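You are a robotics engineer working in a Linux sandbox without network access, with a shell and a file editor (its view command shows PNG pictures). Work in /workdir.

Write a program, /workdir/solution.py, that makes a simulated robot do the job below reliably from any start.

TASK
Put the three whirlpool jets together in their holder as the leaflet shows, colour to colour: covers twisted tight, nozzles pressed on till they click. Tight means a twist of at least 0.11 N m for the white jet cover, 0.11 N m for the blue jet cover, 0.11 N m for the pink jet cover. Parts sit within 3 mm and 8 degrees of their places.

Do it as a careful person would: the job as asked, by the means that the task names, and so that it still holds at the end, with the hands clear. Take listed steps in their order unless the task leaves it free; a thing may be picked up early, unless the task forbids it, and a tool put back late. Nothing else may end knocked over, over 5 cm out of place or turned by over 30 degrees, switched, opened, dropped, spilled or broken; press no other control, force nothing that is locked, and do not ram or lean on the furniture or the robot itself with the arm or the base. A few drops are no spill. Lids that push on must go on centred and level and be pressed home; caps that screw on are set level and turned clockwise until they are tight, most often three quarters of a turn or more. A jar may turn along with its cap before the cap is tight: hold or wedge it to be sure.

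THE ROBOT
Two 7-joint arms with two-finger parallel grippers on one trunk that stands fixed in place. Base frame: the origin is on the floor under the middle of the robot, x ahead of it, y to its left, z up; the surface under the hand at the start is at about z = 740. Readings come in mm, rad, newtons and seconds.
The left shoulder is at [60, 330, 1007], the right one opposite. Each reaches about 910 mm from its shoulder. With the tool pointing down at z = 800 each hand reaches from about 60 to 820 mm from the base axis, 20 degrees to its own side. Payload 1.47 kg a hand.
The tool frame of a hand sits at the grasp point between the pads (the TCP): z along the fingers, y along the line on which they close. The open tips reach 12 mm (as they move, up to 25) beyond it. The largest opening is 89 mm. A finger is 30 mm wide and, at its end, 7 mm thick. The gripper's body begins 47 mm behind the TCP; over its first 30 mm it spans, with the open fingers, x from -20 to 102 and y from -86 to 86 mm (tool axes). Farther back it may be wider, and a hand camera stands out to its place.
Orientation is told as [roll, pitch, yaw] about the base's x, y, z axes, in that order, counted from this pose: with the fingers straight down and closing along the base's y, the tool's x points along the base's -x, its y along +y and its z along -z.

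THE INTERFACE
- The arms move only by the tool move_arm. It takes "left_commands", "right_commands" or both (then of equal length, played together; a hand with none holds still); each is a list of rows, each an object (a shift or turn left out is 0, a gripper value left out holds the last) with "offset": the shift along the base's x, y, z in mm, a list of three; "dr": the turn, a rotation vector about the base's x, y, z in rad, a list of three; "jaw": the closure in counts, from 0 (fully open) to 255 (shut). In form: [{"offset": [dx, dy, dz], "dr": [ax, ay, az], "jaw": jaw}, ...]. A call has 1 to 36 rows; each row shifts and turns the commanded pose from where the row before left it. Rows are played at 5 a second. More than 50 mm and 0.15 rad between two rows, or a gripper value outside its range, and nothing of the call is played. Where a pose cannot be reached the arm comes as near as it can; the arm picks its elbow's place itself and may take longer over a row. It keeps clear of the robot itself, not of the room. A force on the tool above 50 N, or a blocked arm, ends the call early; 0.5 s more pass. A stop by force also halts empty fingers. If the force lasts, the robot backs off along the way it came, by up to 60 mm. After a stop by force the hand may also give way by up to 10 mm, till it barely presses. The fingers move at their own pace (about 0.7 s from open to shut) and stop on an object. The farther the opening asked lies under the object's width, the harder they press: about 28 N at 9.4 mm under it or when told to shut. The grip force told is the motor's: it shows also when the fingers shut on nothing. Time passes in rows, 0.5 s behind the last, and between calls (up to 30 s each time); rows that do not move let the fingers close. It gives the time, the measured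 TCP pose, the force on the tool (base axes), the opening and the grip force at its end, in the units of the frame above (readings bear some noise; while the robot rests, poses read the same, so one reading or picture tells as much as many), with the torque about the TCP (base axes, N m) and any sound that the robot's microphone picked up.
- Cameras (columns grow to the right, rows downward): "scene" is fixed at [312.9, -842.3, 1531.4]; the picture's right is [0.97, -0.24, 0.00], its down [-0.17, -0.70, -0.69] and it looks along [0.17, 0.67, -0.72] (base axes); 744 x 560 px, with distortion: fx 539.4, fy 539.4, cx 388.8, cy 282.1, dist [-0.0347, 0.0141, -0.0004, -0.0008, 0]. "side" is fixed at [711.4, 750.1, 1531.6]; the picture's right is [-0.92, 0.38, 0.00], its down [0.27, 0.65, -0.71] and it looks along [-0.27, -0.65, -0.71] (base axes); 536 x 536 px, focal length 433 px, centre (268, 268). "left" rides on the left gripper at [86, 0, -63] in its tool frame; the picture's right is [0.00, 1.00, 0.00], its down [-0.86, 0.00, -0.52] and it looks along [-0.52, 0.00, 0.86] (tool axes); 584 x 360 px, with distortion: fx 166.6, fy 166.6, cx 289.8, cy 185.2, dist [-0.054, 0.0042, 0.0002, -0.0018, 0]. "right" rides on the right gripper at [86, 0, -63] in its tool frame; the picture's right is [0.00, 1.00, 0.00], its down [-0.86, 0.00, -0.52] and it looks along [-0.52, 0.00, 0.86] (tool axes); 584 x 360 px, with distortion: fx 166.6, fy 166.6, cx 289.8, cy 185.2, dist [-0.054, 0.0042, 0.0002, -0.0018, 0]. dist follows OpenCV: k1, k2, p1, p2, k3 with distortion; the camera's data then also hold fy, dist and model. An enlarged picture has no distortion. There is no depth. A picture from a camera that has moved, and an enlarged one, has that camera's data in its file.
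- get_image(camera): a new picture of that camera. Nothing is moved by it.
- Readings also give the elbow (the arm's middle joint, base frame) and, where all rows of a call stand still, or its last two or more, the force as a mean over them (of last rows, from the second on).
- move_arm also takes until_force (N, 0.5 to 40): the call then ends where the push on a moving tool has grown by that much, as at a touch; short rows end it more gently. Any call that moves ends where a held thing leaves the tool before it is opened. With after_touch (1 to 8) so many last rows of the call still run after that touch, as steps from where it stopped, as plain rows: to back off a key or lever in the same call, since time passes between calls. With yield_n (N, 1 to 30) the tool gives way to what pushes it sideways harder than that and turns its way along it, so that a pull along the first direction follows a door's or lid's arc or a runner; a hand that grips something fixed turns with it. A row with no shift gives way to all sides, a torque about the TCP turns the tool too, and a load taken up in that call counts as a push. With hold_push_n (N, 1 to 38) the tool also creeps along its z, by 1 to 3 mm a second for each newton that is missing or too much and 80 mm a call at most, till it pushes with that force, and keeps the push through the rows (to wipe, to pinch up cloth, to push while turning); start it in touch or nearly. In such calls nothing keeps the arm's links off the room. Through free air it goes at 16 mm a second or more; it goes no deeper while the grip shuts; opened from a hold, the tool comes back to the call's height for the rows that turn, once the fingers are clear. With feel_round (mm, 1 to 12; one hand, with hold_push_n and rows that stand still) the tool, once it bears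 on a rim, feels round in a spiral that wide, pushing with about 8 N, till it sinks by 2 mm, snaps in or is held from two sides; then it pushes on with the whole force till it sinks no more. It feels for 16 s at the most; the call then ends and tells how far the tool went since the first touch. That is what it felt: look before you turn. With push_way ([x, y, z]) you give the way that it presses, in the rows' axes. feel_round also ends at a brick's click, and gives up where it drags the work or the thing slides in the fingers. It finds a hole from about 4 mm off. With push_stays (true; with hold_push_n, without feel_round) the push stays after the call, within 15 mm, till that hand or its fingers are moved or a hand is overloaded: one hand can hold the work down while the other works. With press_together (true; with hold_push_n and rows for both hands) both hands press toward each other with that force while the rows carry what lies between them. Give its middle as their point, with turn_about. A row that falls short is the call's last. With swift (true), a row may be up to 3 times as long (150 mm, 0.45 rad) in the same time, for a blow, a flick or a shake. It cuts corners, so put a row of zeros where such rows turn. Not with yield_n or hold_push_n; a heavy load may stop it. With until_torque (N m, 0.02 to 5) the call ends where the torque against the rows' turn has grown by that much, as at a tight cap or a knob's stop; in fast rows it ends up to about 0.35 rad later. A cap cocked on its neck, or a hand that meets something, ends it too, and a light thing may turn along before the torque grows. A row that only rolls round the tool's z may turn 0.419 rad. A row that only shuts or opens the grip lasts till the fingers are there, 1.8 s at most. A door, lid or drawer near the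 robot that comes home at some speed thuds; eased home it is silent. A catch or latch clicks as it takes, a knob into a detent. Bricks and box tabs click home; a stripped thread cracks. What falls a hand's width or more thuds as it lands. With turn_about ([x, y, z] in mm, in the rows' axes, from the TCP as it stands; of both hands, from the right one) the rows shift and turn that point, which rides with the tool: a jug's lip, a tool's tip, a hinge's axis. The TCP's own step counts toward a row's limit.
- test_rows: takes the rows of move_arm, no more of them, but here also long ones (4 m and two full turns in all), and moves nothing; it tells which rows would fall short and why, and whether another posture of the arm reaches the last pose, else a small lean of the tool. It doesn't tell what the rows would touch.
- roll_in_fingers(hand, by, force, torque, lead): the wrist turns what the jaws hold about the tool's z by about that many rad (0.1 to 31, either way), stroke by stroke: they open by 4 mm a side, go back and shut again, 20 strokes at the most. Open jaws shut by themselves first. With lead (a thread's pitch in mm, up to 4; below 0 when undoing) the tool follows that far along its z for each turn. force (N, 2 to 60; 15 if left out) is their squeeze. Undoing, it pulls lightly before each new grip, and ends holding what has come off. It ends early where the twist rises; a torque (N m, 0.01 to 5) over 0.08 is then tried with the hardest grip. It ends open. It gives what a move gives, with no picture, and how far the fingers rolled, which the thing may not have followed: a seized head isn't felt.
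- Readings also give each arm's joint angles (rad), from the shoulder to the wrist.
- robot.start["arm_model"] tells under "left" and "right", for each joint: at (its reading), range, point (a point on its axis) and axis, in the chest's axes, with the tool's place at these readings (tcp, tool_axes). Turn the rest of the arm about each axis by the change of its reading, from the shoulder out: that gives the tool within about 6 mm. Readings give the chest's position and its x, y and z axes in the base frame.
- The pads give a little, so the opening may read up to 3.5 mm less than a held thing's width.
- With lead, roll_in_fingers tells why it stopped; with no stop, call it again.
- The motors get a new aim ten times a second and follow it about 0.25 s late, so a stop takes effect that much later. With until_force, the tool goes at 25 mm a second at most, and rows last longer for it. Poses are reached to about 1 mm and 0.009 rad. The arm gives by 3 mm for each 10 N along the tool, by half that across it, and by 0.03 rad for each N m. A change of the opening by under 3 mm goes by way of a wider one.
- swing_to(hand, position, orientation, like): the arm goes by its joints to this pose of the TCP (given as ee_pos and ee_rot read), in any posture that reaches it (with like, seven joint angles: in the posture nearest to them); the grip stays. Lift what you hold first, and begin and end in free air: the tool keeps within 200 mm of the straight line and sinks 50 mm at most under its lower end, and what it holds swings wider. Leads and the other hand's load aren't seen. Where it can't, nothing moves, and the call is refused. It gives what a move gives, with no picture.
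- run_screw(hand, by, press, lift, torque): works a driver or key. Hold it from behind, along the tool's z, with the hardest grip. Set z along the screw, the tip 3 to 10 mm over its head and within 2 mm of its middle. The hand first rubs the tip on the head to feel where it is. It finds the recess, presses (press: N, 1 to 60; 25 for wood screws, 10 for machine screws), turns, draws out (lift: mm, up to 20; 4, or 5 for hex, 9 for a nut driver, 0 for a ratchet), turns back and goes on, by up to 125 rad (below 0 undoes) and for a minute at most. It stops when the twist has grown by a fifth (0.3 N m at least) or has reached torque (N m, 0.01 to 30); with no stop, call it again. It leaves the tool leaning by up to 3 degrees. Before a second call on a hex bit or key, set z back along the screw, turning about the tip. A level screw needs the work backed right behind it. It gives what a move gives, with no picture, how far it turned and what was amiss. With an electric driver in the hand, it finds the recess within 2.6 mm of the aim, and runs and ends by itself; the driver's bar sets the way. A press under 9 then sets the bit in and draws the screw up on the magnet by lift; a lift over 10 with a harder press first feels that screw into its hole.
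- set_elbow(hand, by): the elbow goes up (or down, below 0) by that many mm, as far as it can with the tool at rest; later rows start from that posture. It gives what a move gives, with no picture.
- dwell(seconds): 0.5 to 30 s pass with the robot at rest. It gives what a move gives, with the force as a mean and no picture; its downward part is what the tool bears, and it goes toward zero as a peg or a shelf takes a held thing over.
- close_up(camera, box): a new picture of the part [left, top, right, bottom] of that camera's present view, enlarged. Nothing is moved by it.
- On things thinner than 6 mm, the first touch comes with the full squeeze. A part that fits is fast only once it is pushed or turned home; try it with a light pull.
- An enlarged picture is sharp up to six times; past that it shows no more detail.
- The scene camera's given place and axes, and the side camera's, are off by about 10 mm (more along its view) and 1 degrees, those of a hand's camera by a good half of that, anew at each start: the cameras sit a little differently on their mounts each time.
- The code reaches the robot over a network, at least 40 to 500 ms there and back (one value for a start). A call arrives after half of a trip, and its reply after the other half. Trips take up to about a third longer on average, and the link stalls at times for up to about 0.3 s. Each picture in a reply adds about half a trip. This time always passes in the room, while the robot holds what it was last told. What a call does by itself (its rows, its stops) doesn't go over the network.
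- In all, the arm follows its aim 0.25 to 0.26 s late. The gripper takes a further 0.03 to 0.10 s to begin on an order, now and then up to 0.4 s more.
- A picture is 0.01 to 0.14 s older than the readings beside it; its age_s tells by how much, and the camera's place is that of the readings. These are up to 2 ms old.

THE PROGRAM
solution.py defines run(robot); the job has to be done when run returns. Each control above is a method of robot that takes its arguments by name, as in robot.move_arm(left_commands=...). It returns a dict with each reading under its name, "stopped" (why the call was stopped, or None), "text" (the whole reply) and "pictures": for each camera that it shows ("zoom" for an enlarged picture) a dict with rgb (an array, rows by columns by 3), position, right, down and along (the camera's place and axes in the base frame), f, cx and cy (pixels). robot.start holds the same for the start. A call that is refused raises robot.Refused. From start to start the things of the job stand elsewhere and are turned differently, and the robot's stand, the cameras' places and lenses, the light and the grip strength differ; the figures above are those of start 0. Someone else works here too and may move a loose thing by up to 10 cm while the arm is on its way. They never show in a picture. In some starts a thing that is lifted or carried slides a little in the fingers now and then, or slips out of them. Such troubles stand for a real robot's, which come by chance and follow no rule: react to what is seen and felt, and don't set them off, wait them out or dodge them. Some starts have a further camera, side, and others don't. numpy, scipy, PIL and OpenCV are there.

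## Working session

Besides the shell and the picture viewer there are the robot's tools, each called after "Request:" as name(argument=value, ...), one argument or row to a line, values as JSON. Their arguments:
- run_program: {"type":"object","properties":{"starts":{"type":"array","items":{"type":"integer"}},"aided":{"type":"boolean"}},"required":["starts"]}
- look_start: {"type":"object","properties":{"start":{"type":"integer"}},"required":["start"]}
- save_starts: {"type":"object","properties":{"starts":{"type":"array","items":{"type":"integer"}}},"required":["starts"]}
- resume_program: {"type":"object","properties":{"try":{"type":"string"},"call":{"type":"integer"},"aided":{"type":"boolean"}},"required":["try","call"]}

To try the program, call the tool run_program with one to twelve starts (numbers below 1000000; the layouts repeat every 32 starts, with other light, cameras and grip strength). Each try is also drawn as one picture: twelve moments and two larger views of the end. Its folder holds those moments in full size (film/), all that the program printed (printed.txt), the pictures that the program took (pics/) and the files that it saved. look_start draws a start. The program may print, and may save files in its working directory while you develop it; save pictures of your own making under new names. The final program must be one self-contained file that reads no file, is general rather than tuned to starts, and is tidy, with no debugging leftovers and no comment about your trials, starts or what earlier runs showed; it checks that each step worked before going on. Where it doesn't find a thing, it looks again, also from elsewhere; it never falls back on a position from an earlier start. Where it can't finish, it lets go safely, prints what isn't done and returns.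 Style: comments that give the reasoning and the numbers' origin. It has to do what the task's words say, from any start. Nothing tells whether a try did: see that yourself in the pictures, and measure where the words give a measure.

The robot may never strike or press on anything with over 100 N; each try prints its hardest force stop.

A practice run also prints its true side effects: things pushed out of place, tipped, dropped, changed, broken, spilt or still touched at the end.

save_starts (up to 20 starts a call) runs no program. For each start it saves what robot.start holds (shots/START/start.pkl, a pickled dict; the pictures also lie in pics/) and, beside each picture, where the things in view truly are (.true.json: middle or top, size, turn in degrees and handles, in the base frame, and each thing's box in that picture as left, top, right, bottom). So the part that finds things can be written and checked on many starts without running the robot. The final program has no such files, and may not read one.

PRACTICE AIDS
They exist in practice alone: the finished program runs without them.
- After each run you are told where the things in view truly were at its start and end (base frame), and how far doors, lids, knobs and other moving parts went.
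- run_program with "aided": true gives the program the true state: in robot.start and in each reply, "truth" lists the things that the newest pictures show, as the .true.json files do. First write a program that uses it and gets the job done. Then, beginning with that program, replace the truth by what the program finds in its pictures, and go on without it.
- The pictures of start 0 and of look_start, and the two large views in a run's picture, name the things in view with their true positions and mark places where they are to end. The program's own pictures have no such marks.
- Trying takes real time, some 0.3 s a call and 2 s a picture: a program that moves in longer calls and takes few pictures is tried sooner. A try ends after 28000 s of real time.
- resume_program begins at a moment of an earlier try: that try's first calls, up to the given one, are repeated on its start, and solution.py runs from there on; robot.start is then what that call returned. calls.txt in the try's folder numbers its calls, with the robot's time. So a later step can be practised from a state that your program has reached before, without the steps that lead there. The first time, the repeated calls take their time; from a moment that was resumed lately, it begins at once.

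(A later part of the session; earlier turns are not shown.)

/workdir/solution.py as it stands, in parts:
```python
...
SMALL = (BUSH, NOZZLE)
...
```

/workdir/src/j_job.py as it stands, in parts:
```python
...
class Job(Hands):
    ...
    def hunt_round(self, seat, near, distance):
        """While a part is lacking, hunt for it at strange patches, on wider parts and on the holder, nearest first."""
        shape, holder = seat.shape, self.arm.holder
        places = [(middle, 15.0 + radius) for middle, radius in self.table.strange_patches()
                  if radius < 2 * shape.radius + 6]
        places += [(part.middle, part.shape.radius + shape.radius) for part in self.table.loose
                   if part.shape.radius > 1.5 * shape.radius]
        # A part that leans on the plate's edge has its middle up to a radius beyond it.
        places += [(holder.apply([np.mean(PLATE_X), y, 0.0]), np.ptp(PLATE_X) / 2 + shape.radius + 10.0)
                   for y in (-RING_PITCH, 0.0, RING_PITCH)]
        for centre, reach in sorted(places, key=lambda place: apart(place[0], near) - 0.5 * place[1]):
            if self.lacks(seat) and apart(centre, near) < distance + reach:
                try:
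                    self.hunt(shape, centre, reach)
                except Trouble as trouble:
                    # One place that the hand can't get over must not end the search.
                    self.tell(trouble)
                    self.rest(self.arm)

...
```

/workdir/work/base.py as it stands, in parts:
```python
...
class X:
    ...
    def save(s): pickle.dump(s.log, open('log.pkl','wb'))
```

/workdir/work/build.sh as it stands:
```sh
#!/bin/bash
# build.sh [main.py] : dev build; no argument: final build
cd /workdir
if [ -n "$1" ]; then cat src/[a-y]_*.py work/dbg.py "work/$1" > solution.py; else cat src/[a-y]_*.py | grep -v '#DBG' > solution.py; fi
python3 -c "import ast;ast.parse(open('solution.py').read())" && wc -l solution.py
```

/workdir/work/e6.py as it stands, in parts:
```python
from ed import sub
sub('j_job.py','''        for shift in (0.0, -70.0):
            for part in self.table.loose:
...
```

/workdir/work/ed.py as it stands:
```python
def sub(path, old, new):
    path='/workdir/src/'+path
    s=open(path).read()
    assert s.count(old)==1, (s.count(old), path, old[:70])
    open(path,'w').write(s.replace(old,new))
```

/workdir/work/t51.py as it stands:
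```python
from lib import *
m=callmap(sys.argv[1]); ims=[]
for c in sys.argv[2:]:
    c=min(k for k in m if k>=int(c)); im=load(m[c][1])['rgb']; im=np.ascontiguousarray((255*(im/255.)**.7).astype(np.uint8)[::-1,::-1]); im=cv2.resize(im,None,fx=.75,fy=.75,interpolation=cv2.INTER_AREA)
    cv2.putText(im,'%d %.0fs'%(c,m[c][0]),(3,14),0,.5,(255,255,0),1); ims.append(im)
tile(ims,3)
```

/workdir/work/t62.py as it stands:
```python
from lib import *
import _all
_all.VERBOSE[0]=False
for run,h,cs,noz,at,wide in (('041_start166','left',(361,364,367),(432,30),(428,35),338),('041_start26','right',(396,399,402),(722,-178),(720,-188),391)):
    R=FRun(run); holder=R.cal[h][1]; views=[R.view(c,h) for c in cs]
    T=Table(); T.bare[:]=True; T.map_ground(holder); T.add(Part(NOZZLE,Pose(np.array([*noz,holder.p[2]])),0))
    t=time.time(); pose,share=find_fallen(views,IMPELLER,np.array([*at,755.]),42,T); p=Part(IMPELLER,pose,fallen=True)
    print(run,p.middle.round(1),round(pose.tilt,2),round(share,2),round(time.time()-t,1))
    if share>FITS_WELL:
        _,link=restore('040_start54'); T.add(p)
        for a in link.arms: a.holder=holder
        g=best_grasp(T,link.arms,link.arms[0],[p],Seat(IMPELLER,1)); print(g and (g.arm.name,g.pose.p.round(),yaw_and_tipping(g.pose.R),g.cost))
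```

Request:
run_program(
  starts=[2,6,9,13,19,23,26,29],
)

```text
start 2: the program ran to its end; ended at 518 s after 311 calls; force stops 0; side effects: none; picture: runs/042_start2/film.png
truly, at the start (base frame, mm): white jet housing middle [693.0, 377.0, 756.0], turned 51.0 degrees; ceramic bush middle [478.0, -15.0, 744.0], turned 96.0 degrees; impeller middle [862.0, 238.0, 752.0], turned -12.0 degrees; blue jet housing middle [470.0, 241.0, 756.0], turned -135.0 degrees; ceramic bush middle [567.0, 213.0, 744.0], turned -142.0 degrees; impeller middle [792.0, -152.0, 752.0], turned -14.0 degrees; pink jet housing middle [711.0, 190.0, 756.0], turned 179.0 degrees; ceramic bush middle [720.0, -97.0, 744.0], turned -78.0 degrees; impeller middle [732.0, -6.0, 752.0], turned 126.0 degrees; white jet cover middle [775.0, -394.0, 756.0], turned -44.0 degrees; white nozzle middle [763.0, -90.0, 749.0], turned 129.0 degrees; white nozzle middle [725.0, -176.0, 749.0], turned -24.0 degrees; blue jet cover middle [505.0, -533.0, 756.0], turned 27.0 degrees; blue nozzle middle [682.0, -168.0, 749.0], turned 25.0 degrees; blue nozzle middle [772.0, -278.0, 749.0], turned 53.0 degrees; pink jet cover middle [432.0, -204.0, 756.0], turned -103.0 degrees
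truly, at the end (base frame, mm): white jet housing middle [693.0, 377.0, 756.0], turned 51.0 degrees; ceramic bush middle [478.0, -15.0, 744.0], turned 96.0 degrees; impeller middle [862.0, 238.0, 752.0], turned -12.0 degrees; blue jet housing middle [368.0, -13.0, 756.0], turned -133.0 degrees; ceramic bush middle [567.0, 213.0, 744.0], turned -142.0 degrees; impeller middle [792.0, -152.0, 752.0], turned -14.0 degrees; pink jet housing middle [711.0, 190.0, 756.0], turned 179.0 degrees; ceramic bush middle [720.0, -97.0, 744.0], turned -78.0 degrees; impeller middle [543.0, -358.0, 752.0], turned 71.0 degrees; white jet cover middle [775.0, -394.0, 756.0], turned -44.0 degrees; white nozzle middle [763.0, -90.0, 749.0], turned 129.0 degrees; white nozzle middle [782.0, -266.0, 749.0], turned -45.0 degrees; blue jet cover middle [505.0, -533.0, 756.0], turned 27.0 degrees; blue nozzle middle [682.0, -168.0, 749.0], turned 25.0 degrees; blue nozzle middle [773.0, -283.0, 749.0], turned 46.0 degrees; pink jet cover middle [437.0, -288.0, 756.0], turned -113.0 degrees
0 impeller on nozzle [ 724. -166.] OK 0 11 call 155
1 cover on nozzle [ 523. -365.] OK 1 70 call 197
2 housing on bush [468.  -4.] OK 1 69 call 247
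3 impeller on nozzle [ 545. -357.] OK 0 12 call 267
4 housing on bush [458. -22.] OK 1 65 call 311

start 6: the program ran to its end; ended at 726 s after 390 calls; force stops 0; side effects: none; picture: runs/042_start6/film.png
truly, at the start (base frame, mm): white jet housing middle [460.0, 505.0, 756.0], turned 156.0 degrees; ceramic bush middle [366.0, 60.0, 744.0], turned -34.0 degrees; impeller middle [541.0, 307.0, 752.0], turned 114.0 degrees; blue jet housing middle [342.0, 346.0, 756.0], turned -34.0 degrees; ceramic bush middle [665.0, -26.0, 744.0], turned -115.0 degrees; impeller middle [353.0, 128.0, 752.0], turned -56.0 degrees; pink jet housing middle [697.0, 432.0, 756.0], turned 31.0 degrees; ceramic bush middle [762.0, 58.0, 744.0], turned -110.0 degrees; impeller middle [656.0, 296.0, 752.0], turned -170.0 degrees; white jet cover middle [714.0, -302.0, 756.0], turned -70.0 degrees; white nozzle middle [634.0, -195.0, 749.0], turned -52.0 degrees; white nozzle middle [579.0, -248.0, 749.0], turned -41.0 degrees; blue jet cover middle [427.0, -432.0, 756.0], turned 73.0 degrees; blue nozzle middle [691.0, 189.0, 749.0], turned -5.0 degrees; blue nozzle middle [430.0, -57.0, 749.0], turned 148.0 degrees; pink jet cover middle [432.0, -186.0, 756.0], turned -109.0 degrees
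truly, at the end (base frame, mm): white jet housing middle [520.0, 338.0, 756.0], turned 127.0 degrees; ceramic bush middle [366.0, 60.0, 744.0], turned -34.0 degrees; impeller middle [654.0, 298.0, 777.0], turned 108.0 degrees; blue jet housing middle [320.0, -129.0, 756.0], turned -87.0 degrees; ceramic bush middle [665.0, -26.0, 744.0], turned -115.0 degrees; impeller middle [339.0, -32.0, 752.0], turned -89.0 degrees; pink jet housing middle [697.0, 432.0, 756.0], turned 31.0 degrees; ceramic bush middle [762.0, 58.0, 744.0], turned -110.0 degrees; impeller middle [656.0, 296.0, 752.0], turned -170.0 degrees; white jet cover middle [373.0, 177.0, 756.0], turned -36.0 degrees; white nozzle middle [634.0, -195.0, 749.0], turned -52.0 degrees; white nozzle middle [579.0, -248.0, 749.0], turned -41.0 degrees; blue jet cover middle [427.0, -432.0, 756.0], turned 73.0 degrees; blue nozzle middle [691.0, 189.0, 749.0], turned -5.0 degrees; blue nozzle middle [386.0, -57.0, 749.0], turned 146.0 degrees; pink jet cover middle [432.0, -186.0, 756.0], turned -109.0 degrees
0 impeller on nozzle [454. -59.] OK 1 49 call 179
342 s: the right hand did not get through: stopped in row 4 (right hand): the held thing left the tool; the commanded pose is now the measured one.
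1 cover on nozzle [469. -60.] OK 2 107 call 243
2 housing on nozzle [373. -46.] OK 1 65 call 283
3 impeller on impeller [649. 306.] LOST 0 99 call 346
4 housing on nozzle [469. -50.] OK 1 64 call 390

start 9: the program ran to its end; ended at 599 s after 383 calls; force stops 0; side effects: none; picture: runs/042_start9/film.png
truly, at the start (base frame, mm): white jet housing middle [547.0, 497.0, 756.0], turned 45.0 degrees; ceramic bush middle [648.0, -105.0, 744.0], turned 41.0 degrees; impeller middle [673.0, 274.0, 752.0], turned -177.0 degrees; blue jet housing middle [550.0, 302.0, 756.0], turned 173.0 degrees; ceramic bush middle [653.0, -197.0, 744.0], turned -148.0 degrees; impeller middle [374.0, -18.0, 752.0], turned -98.0 degrees; pink jet housing middle [682.0, 411.0, 756.0], turned 180.0 degrees; ceramic bush middle [789.0, 317.0, 744.0], turned -7.0 degrees; impeller middle [840.0, 255.0, 752.0], turned -34.0 degrees; white jet cover middle [654.0, -298.0, 756.0], turned -132.0 degrees; white nozzle middle [849.0, -334.0, 749.0], turned 50.0 degrees; white nozzle middle [740.0, -154.0, 749.0], turned -57.0 degrees; blue jet cover middle [588.0, -469.0, 756.0], turned 51.0 degrees; blue nozzle middle [716.0, 77.0, 749.0], turned 137.0 degrees; blue nozzle middle [645.0, 17.0, 749.0], turned 118.0 degrees; pink jet cover middle [462.0, -307.0, 756.0], turned 43.0 degrees
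truly, at the end (base frame, mm): white jet housing middle [374.0, 60.0, 756.0], turned 12.0 degrees; ceramic bush middle [648.0, -105.0, 744.0], turned 41.0 degrees; impeller middle [282.0, -162.0, 755.0], turned 79.0 degrees; blue jet housing middle [550.0, 302.0, 756.0], turned 173.0 degrees; ceramic bush middle [653.0, -197.0, 744.0], turned -148.0 degrees; impeller middle [683.0, -53.0, 752.0], turned -149.0 degrees; pink jet housing middle [682.0, 411.0, 756.0], turned 180.0 degrees; ceramic bush middle [789.0, 317.0, 744.0], turned -7.0 degrees; impeller middle [840.0, 255.0, 752.0], turned -34.0 degrees; white jet cover middle [654.0, -298.0, 756.0], turned -132.0 degrees; white nozzle middle [849.0, -334.0, 749.0], turned 50.0 degrees; white nozzle middle [740.0, -154.0, 749.0], turned -57.0 degrees; blue jet cover middle [588.0, -469.0, 756.0], turned 51.0 degrees; blue nozzle middle [716.0, 77.0, 749.0], turned 137.0 degrees; blue nozzle middle [643.0, 19.0, 749.0], turned 120.0 degrees; pink jet cover middle [373.0, -81.0, 756.0], turned 53.0 degrees
0 impeller on nozzle [675. -39.] OK 0 16 call 164
1 cover on nozzle [652.  -8.] OK 1 70 call 204
2 housing on nozzle [616.  -1.] OK 1 65 call 246
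3 impeller on cover [ 349. -137.] LOST 0 203 call 383

start 13: the program ran to its end; ended at 530 s after 328 calls; force stops 0; side effects: none; picture: runs/042_start13/film.png
truly, at the start (base frame, mm): white jet housing middle [707.0, 451.0, 756.0], turned 9.0 degrees; ceramic bush middle [692.0, -24.0, 744.0], turned -34.0 degrees; impeller middle [572.0, 296.0, 752.0], turned 86.0 degrees; blue jet housing middle [403.0, 327.0, 756.0], turned 137.0 degrees; ceramic bush middle [744.0, -21.0, 744.0], turned -34.0 degrees; impeller middle [639.0, 214.0, 752.0], turned 22.0 degrees; pink jet housing middle [842.0, 296.0, 756.0], turned 39.0 degrees; ceramic bush middle [774.0, -125.0, 744.0], turned 76.0 degrees; impeller middle [457.0, 120.0, 752.0], turned -44.0 degrees; white jet cover middle [722.0, -425.0, 756.0], turned -30.0 degrees; white nozzle middle [722.0, -253.0, 749.0], turned -155.0 degrees; white nozzle middle [718.0, 121.0, 749.0], turned -80.0 degrees; blue jet cover middle [530.0, -559.0, 756.0], turned -69.0 degrees; blue nozzle middle [431.0, -80.0, 749.0], turned -18.0 degrees; blue nozzle middle [829.0, -101.0, 749.0], turned 28.0 degrees; pink jet cover middle [430.0, -359.0, 756.0], turned 121.0 degrees
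truly, at the end (base frame, mm): white jet housing middle [707.0, 451.0, 756.0], turned 9.0 degrees; ceramic bush middle [692.0, -24.0, 744.0], turned -34.0 degrees; impeller middle [572.0, 296.0, 752.0], turned 86.0 degrees; blue jet housing middle [456.0, 242.0, 756.0], turned 117.0 degrees; ceramic bush middle [744.0, -21.0, 744.0], turned -34.0 degrees; impeller middle [707.0, 207.0, 752.0], turned 73.0 degrees; pink jet housing middle [842.0, 296.0, 756.0], turned 39.0 degrees; ceramic bush middle [774.0, -125.0, 744.0], turned 76.0 degrees; impeller middle [549.0, -319.0, 752.0], turned -79.0 degrees; white jet cover middle [722.0, -425.0, 756.0], turned -30.0 degrees; white nozzle middle [723.0, -255.0, 749.0], turned -159.0 degrees; white nozzle middle [729.0, 124.0, 749.0], turned -81.0 degrees; blue jet cover middle [389.0, 17.0, 756.0], turned -44.0 degrees; blue nozzle middle [429.0, -81.0, 749.0], turned -19.0 degrees; blue nozzle middle [829.0, -101.0, 749.0], turned 28.0 degrees; pink jet cover middle [722.0, -255.0, 756.0], turned 134.0 degrees
0 impeller on nozzle [694. 118.] OK 1 51 call 171
1 cover on nozzle [468. -60.] OK 1 61 call 213
2 housing on impeller [450. 142.] OK 1 75 call 266
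3 impeller on cover [ 409. -373.] OK 1 60 call 306
4 cover on nozzle [ 724. -267.] OK 0 12 call 328

start 19: the program ran to its end; ended at 505 s after 319 calls; force stops 0; side effects: none; picture: runs/042_start19/film.png
truly, at the start (base frame, mm): white jet housing middle [342.0, 436.0, 756.0], turned 114.0 degrees; ceramic bush middle [341.0, 7.0, 744.0], turned 70.0 degrees; impeller middle [409.0, -6.0, 752.0], turned 104.0 degrees; blue jet housing middle [367.0, 213.0, 756.0], turned -131.0 degrees; ceramic bush middle [687.0, 14.0, 744.0], turned -51.0 degrees; impeller middle [727.0, 193.0, 752.0], turned 113.0 degrees; pink jet housing middle [556.0, 371.0, 756.0], turned -148.0 degrees; ceramic bush middle [751.0, -59.0, 744.0], turned 85.0 degrees; impeller middle [671.0, -96.0, 752.0], turned 3.0 degrees; white jet cover middle [642.0, -278.0, 756.0], turned -26.0 degrees; white nozzle middle [764.0, -325.0, 749.0], turned 67.0 degrees; white nozzle middle [691.0, -166.0, 749.0], turned 17.0 degrees; blue jet cover middle [427.0, -423.0, 756.0], turned 2.0 degrees; blue nozzle middle [661.0, 244.0, 749.0], turned -78.0 degrees; blue nozzle middle [521.0, -282.0, 749.0], turned -59.0 degrees; pink jet cover middle [425.0, -273.0, 756.0], turned 161.0 degrees
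truly, at the end (base frame, mm): white jet housing middle [342.0, 436.0, 756.0], turned 114.0 degrees; ceramic bush middle [341.0, 7.0, 744.0], turned 70.0 degrees; impeller middle [511.0, -392.0, 752.0], turned -2.0 degrees; blue jet housing middle [674.0, 115.0, 756.0], turned -116.0 degrees; ceramic bush middle [687.0, 14.0, 744.0], turned -51.0 degrees; impeller middle [727.0, 194.0, 752.0], turned 113.0 degrees; pink jet housing middle [556.0, 371.0, 756.0], turned -148.0 degrees; ceramic bush middle [751.0, -59.0, 744.0], turned 85.0 degrees; impeller middle [436.0, -271.0, 752.0], turned -15.0 degrees; white jet cover middle [629.0, -288.0, 756.0], turned -54.0 degrees; white nozzle middle [764.0, -325.0, 749.0], turned 67.0 degrees; white nozzle middle [693.0, -145.0, 749.0], turned 13.0 degrees; blue jet cover middle [427.0, -423.0, 756.0], turned 2.0 degrees; blue nozzle middle [661.0, 244.0, 749.0], turned -78.0 degrees; blue nozzle middle [521.0, -282.0, 749.0], turned -59.0 degrees; pink jet cover middle [371.0, -127.0, 756.0], turned 151.0 degrees
0 impeller on nozzle [ 502. -396.] OK 0 8 call 143
1 cover on nozzle [ 682. -129.] OK 1 64 call 184
2 housing on impeller [678. 185.] OK 1 59 call 225
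3 impeller on impeller [ 504. -377.] OK 1 70 call 280
4 cover on nozzle [ 492. -353.] OK 1 62 call 319

start 23: the program ran to its end; ended at 442 s after 274 calls; force stops 0; side effects: none; picture: runs/042_start23/film.png
truly, at the start (base frame, mm): white jet housing middle [499.0, 486.0, 756.0], turned 99.0 degrees; ceramic bush middle [638.0, 10.0, 744.0], turned -50.0 degrees; impeller middle [384.0, 122.0, 752.0], turned 78.0 degrees; blue jet housing middle [401.0, 295.0, 756.0], turned 11.0 degrees; ceramic bush middle [596.0, -173.0, 744.0], turned -169.0 degrees; impeller middle [689.0, 281.0, 752.0], turned 117.0 degrees; pink jet housing middle [662.0, 396.0, 756.0], turned 119.0 degrees; ceramic bush middle [759.0, 205.0, 744.0], turned -88.0 degrees; impeller middle [806.0, 375.0, 752.0], turned -82.0 degrees; white jet cover middle [643.0, -247.0, 756.0], turned -180.0 degrees; white nozzle middle [655.0, 172.0, 749.0], turned -73.0 degrees; white nozzle middle [683.0, -69.0, 749.0], turned -41.0 degrees; blue jet cover middle [582.0, -438.0, 756.0], turned -6.0 degrees; blue nozzle middle [683.0, -15.0, 749.0], turned -39.0 degrees; blue nozzle middle [721.0, -365.0, 749.0], turned -43.0 degrees; pink jet cover middle [459.0, -235.0, 756.0], turned -100.0 degrees
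truly, at the end (base frame, mm): white jet housing middle [499.0, 486.0, 756.0], turned 99.0 degrees; ceramic bush middle [638.0, 10.0, 744.0], turned -50.0 degrees; impeller middle [673.0, -82.0, 752.0], turned 16.0 degrees; blue jet housing middle [373.0, 90.0, 756.0], turned 9.0 degrees; ceramic bush middle [596.0, -173.0, 744.0], turned -169.0 degrees; impeller middle [649.0, 108.0, 752.0], turned 54.0 degrees; pink jet housing middle [504.0, 455.0, 786.0], turned 112.0 degrees; ceramic bush middle [759.0, 205.0, 744.0], turned -88.0 degrees; impeller middle [806.0, 375.0, 752.0], turned -82.0 degrees; white jet cover middle [643.0, -247.0, 756.0], turned -180.0 degrees; white nozzle middle [655.0, 172.0, 749.0], turned -73.0 degrees; white nozzle middle [759.0, 17.0, 749.0], turned -96.0 degrees; blue jet cover middle [582.0, -438.0, 756.0], turned -6.0 degrees; blue nozzle middle [682.0, -16.0, 749.0], turned -39.0 degrees; blue nozzle middle [721.0, -365.0, 749.0], turned -43.0 degrees; pink jet cover middle [500.0, -240.0, 756.0], turned -99.0 degrees
0 impeller on nozzle [668. -72.] OK 0 12 call 138
1 cover on nozzle [669. -22.] OK 1 68 call 179
2 housing on nozzle [650. 183.] OK 1 68 call 222
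3 impeller on nozzle [632. 122.] OK 0 12 call 244
4 housing on housing [496. 458.] LOST 0 27 call 274

start 26: the program ran to its end; ended at 555 s after 332 calls; force stops 0; side effects: none; picture: runs/042_start26/film.png
truly, at the start (base frame, mm): white jet housing middle [546.0, 441.0, 756.0], turned 6.0 degrees; ceramic bush middle [431.0, -5.0, 744.0], turned -28.0 degrees; impeller middle [722.0, 85.0, 752.0], turned -6.0 degrees; blue jet housing middle [336.0, 150.0, 756.0], turned -143.0 degrees; ceramic bush middle [666.0, 84.0, 744.0], turned 53.0 degrees; impeller middle [747.0, -30.0, 752.0], turned -176.0 degrees; pink jet housing middle [624.0, 289.0, 756.0], turned -119.0 degrees; ceramic bush middle [754.0, 198.0, 744.0], turned -169.0 degrees; impeller middle [822.0, 220.0, 752.0], turned 39.0 degrees; white jet cover middle [660.0, -377.0, 756.0], turned -47.0 degrees; white nozzle middle [722.0, -178.0, 749.0], turned 59.0 degrees; white nozzle middle [564.0, -296.0, 749.0], turned -168.0 degrees; blue jet cover middle [459.0, -446.0, 756.0], turned 10.0 degrees; blue nozzle middle [688.0, -53.0, 749.0], turned -133.0 degrees; blue nozzle middle [757.0, -358.0, 749.0], turned -2.0 degrees; pink jet cover middle [400.0, -258.0, 756.0], turned -164.0 degrees
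truly, at the end (base frame, mm): white jet housing middle [546.0, 441.0, 756.0], turned 6.0 degrees; ceramic bush middle [431.0, -5.0, 744.0], turned -28.0 degrees; impeller middle [357.0, -128.0, 752.0], turned -31.0 degrees; blue jet housing middle [368.0, 86.0, 756.0], turned -153.0 degrees; ceramic bush middle [666.0, 84.0, 744.0], turned 53.0 degrees; impeller middle [747.0, -30.0, 752.0], turned -176.0 degrees; pink jet housing middle [624.0, 289.0, 756.0], turned -119.0 degrees; ceramic bush middle [754.0, 198.0, 744.0], turned -169.0 degrees; impeller middle [822.0, 220.0, 752.0], turned 39.0 degrees; white jet cover middle [325.0, -385.0, 756.0], turned -100.0 degrees; white nozzle middle [717.0, -184.0, 749.0], turned 56.0 degrees; white nozzle middle [564.0, -296.0, 749.0], turned -168.0 degrees; blue jet cover middle [459.0, -446.0, 756.0], turned 10.0 degrees; blue nozzle middle [688.0, -53.0, 749.0], turned -133.0 degrees; blue nozzle middle [757.0, -358.0, 749.0], turned -2.0 degrees; pink jet cover middle [400.0, -258.0, 756.0], turned -164.0 degrees
0 impeller on nozzle [613. 298.] OK 1 56 call 157
214 s: the cover is not seen where it was.
1 cover on nozzle [ 725. -165.] OK 1 61 call 205
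2 housing on nozzle [ 455. -116.] OK 1 51 call 244
466 s: the fingers closed to 0 mm, which is not the impeller.
3 impeller on cover [ 391. -271.] OK 2 84 call 291
4 cover on cover [ 388. -272.] OK 1 68 call 332

start 29: the program ran to its end; ended at 596 s after 348 calls; force stops 0; side effects: none; picture: runs/042_start29/film.png
truly, at the start (base frame, mm): white jet housing middle [373.0, 368.0, 756.0], turned -83.0 degrees; ceramic bush middle [723.0, 228.0, 744.0], turned -89.0 degrees; impeller middle [666.0, 183.0, 752.0], turned 85.0 degrees; blue jet housing middle [439.0, 180.0, 756.0], turned 60.0 degrees; ceramic bush middle [425.0, -25.0, 744.0], turned -62.0 degrees; impeller middle [495.0, 335.0, 752.0], turned -139.0 degrees; pink jet housing middle [652.0, 325.0, 756.0], turned -44.0 degrees; ceramic bush middle [660.0, 112.0, 744.0], turned -141.0 degrees; impeller middle [806.0, 113.0, 752.0], turned -161.0 degrees; white jet cover middle [667.0, -430.0, 756.0], turned -180.0 degrees; white nozzle middle [631.0, -19.0, 749.0], turned -9.0 degrees; white nozzle middle [737.0, -245.0, 749.0], turned 145.0 degrees; blue jet cover middle [414.0, -426.0, 756.0], turned -142.0 degrees; blue nozzle middle [466.0, -310.0, 749.0], turned 1.0 degrees; blue nozzle middle [732.0, 80.0, 749.0], turned 8.0 degrees; pink jet cover middle [629.0, -310.0, 756.0], turned 0.0 degrees
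truly, at the end (base frame, mm): white jet housing middle [373.0, 368.0, 756.0], turned -83.0 degrees; ceramic bush middle [723.0, 228.0, 744.0], turned -89.0 degrees; impeller middle [373.0, -303.0, 752.0], turned 83.0 degrees; blue jet housing middle [376.0, 63.0, 756.0], turned 67.0 degrees; ceramic bush middle [425.0, -25.0, 744.0], turned -62.0 degrees; impeller middle [495.0, 335.0, 752.0], turned -139.0 degrees; pink jet housing middle [652.0, 325.0, 756.0], turned -44.0 degrees; ceramic bush middle [660.0, 112.0, 744.0], turned -141.0 degrees; impeller middle [806.0, 113.0, 752.0], turned -161.0 degrees; white jet cover middle [355.0, -111.0, 756.0], turned -126.0 degrees; white nozzle middle [621.0, -15.0, 749.0], turned -8.0 degrees; white nozzle middle [737.0, -244.0, 749.0], turned 145.0 degrees; blue jet cover middle [415.0, -429.0, 756.0], turned -141.0 degrees; blue nozzle middle [465.0, -310.0, 749.0], turned 2.0 degrees; blue nozzle middle [732.0, 80.0, 749.0], turned 8.0 degrees; pink jet cover middle [565.0, -336.0, 756.0], turned -8.0 degrees
0 impeller on nozzle [643.  -9.] OK 1 56 call 172
1 cover on nozzle [ 721. -227.] OK 1 80 call 221
342 s: the right hand did not get through: stopped in row 9 (right hand): the held thing left the tool; the commanded pose is now the measured one.
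2 housing on nozzle [ 682. -118.] OK 1 80 call 263
3 impeller on cover [ 394. -386.] OK 1 61 call 302
4 cover on nozzle [ 426. -302.] OK 1 72 call 348
```

```bash
cd /workdir; for s in 6 9 23; do echo "-- $s"; awk '/^DROP/{b=""} {b=b"\n"$0} /^RESULT False/{print b}' runs/042_start$s/debug.txt | grep "DROP\|HUNT\|ident\|FOUND\| pic " | awk '/ pic /{printf "%s ",$1; next} {print}' | cut -c1-170 | head -14; done
```

```text
-- 6
DROP impeller [648.64, 305.84, 740.0] impeller [655.39, 296.86, 753.14]
#299 #301   ident [852.0, 224.0] 37.95 [('housing', 0.24), ('impeller', 0.32), ('cover', 0.3)]
#304 #307 #310 HUNT impeller [720.0, 388.0, 755.0] 17.8 0.352
#313 #316 #319 HUNT impeller [541.67, 175.1, 755.0] 104.5 0.544
#322 #325 #328 HUNT impeller [694.95, 436.84, 755.0] 70.0 0.47
#331 #334 #337 HUNT impeller [820.0, 256.0, 755.0] 19.394 0.437
#340 #343 #346 HUNT impeller [541.74, 50.1, 755.0] 104.5 0.541
-- 9
DROP impeller [348.71, -136.52, 740.0] cover [372.18, -81.84, 756.1]
#269 #271   ident [278.0, -170.0] 19.575 [('impeller', 0.21)]
#273   ident [184.0, -402.0] 6.0 [('bush', 0.29), ('nozzle', 0.29)]
#277 #280 #283 HUNT impeller [372.18, -81.84, 755.0] 74.0 0.656
#286 #289 #292 HUNT impeller [278.0, -170.0, 755.0] 34.575 0.367
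#295 #298 #301 HUNT impeller [382.0, 14.0, 755.0] 19.0 0.347
#304 #307 #310 HUNT impeller [541.86, -124.87, 755.0] 104.5 0.641
#313 #316 #319 HUNT impeller [372.46, 64.14, 755.0] 70.0 0.459
#322 #325 #328 HUNT impeller [542.08, 0.13, 755.0] 104.5 0.567
#331 #334 #337 HUNT impeller [178.0, -96.0, 755.0] 19.0 0.37
#340 #343 #346 HUNT impeller [180.0, -64.0, 755.0] 19.0 0.341
#349 #352 #355 HUNT impeller [174.0, -136.0, 755.0] 17.8 0.374
#358 #361 #364 HUNT impeller [182.0, -180.0, 755.0] 17.8 0.24
#367 #370 #373 HUNT impeller [176.0, -36.0, 755.0] 19.394 0.411
-- 23
DROP housing [496.08, 457.63, 740.0] housing [493.9, 486.42, 756.25]
#263 #265   ident [516.0, 464.0] 60.35 [('housing', 0.39), ('cover', 0.71)]
FOUND cover 0 [518.08, 462.21, 740.25] 20.922 0.0 True
#268 #271 #274 HUNT housing [541.12, 175.79, 755.0] 122.5 0.476
```

```bash
cd /workdir/work; python3 t51.py 042_start9 280 286 289; cp a.png b1.png; python3 t51.py 042_start23 263 265; cp a.png b2.png; python3 t51.py 042_start6 299; python3 -c "
from PIL import Image
o=Image.new('RGB',(1314,540)); o.paste(Image.open('b1.png'),(0,0)); o.paste(Image.open('b2.png'),(0,270)); o.paste(Image.open('a.png').crop((0,0,438,270)),(876,270)); o.save('b.png')"
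```

```text
(no output)
```

View /workdir/work/b.png

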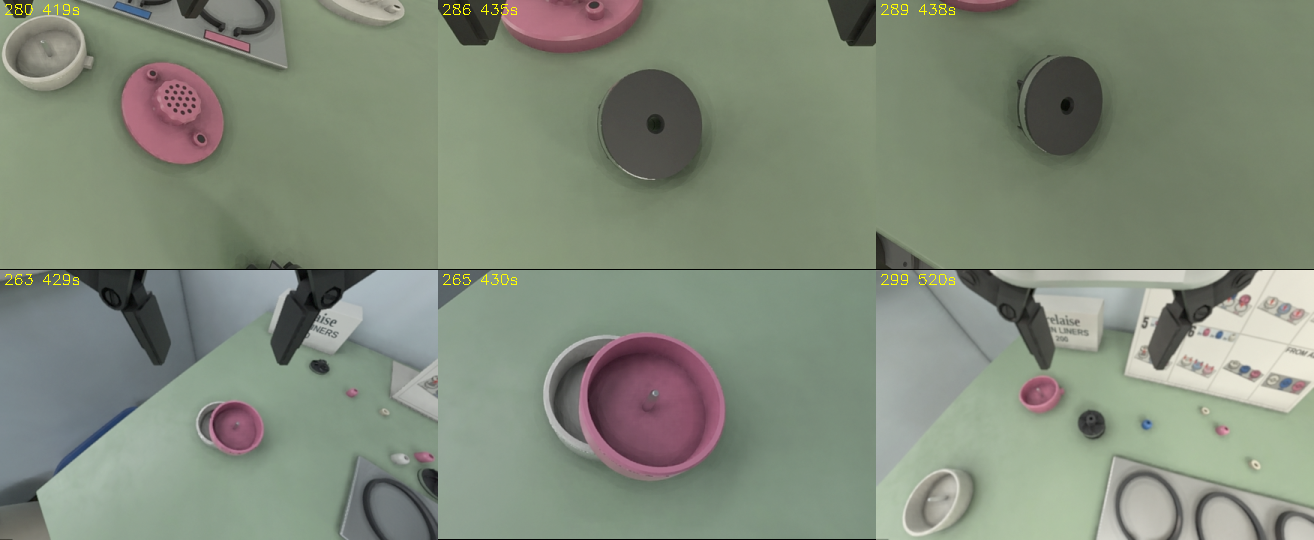

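```bash
cd /workdir/work; cat > e7.py <<'EOF'
from ed import sub
sub('j_job.py','if part.shape.radius > 1.5 * shape.radius]','if part.shape not in SMALL and part.shape.radius >= shape.radius]')
sub('j_job.py','at strange patches, on wider parts and','at strange patches, on wide parts and')
EOF
python3 e7.py; python3 t62.py; cd ..; bash work/build.sh; python3 work/lint.py; awk 'length>120' solution.py; grep -n -i "dbg\|truth\|open(\|start [0-9]\|pickle" solution.py; cp solution.py work/final_043.py; rm -rf work/src_043; cp -r src work/src_043
```

```text
041_start166 [428.6  34.6 752.7] 0.0 0.87 3.9
('left', array([429.,  35., 781.]), (0.18282575915021826, array([-0.0001635 ,  0.00088432,  0.        ])), np.float64(10.373435902224482))
041_start26 [ 717.3 -188.5  760.2] 0.43 0.7 3.6
('right', array([ 705., -188.,  786.]), (-3.1604961397472833, array([-0.00813304, -0.43018872,  0.        ])), np.float64(11.608751610681194))
2287 solution.py
unused def run
```

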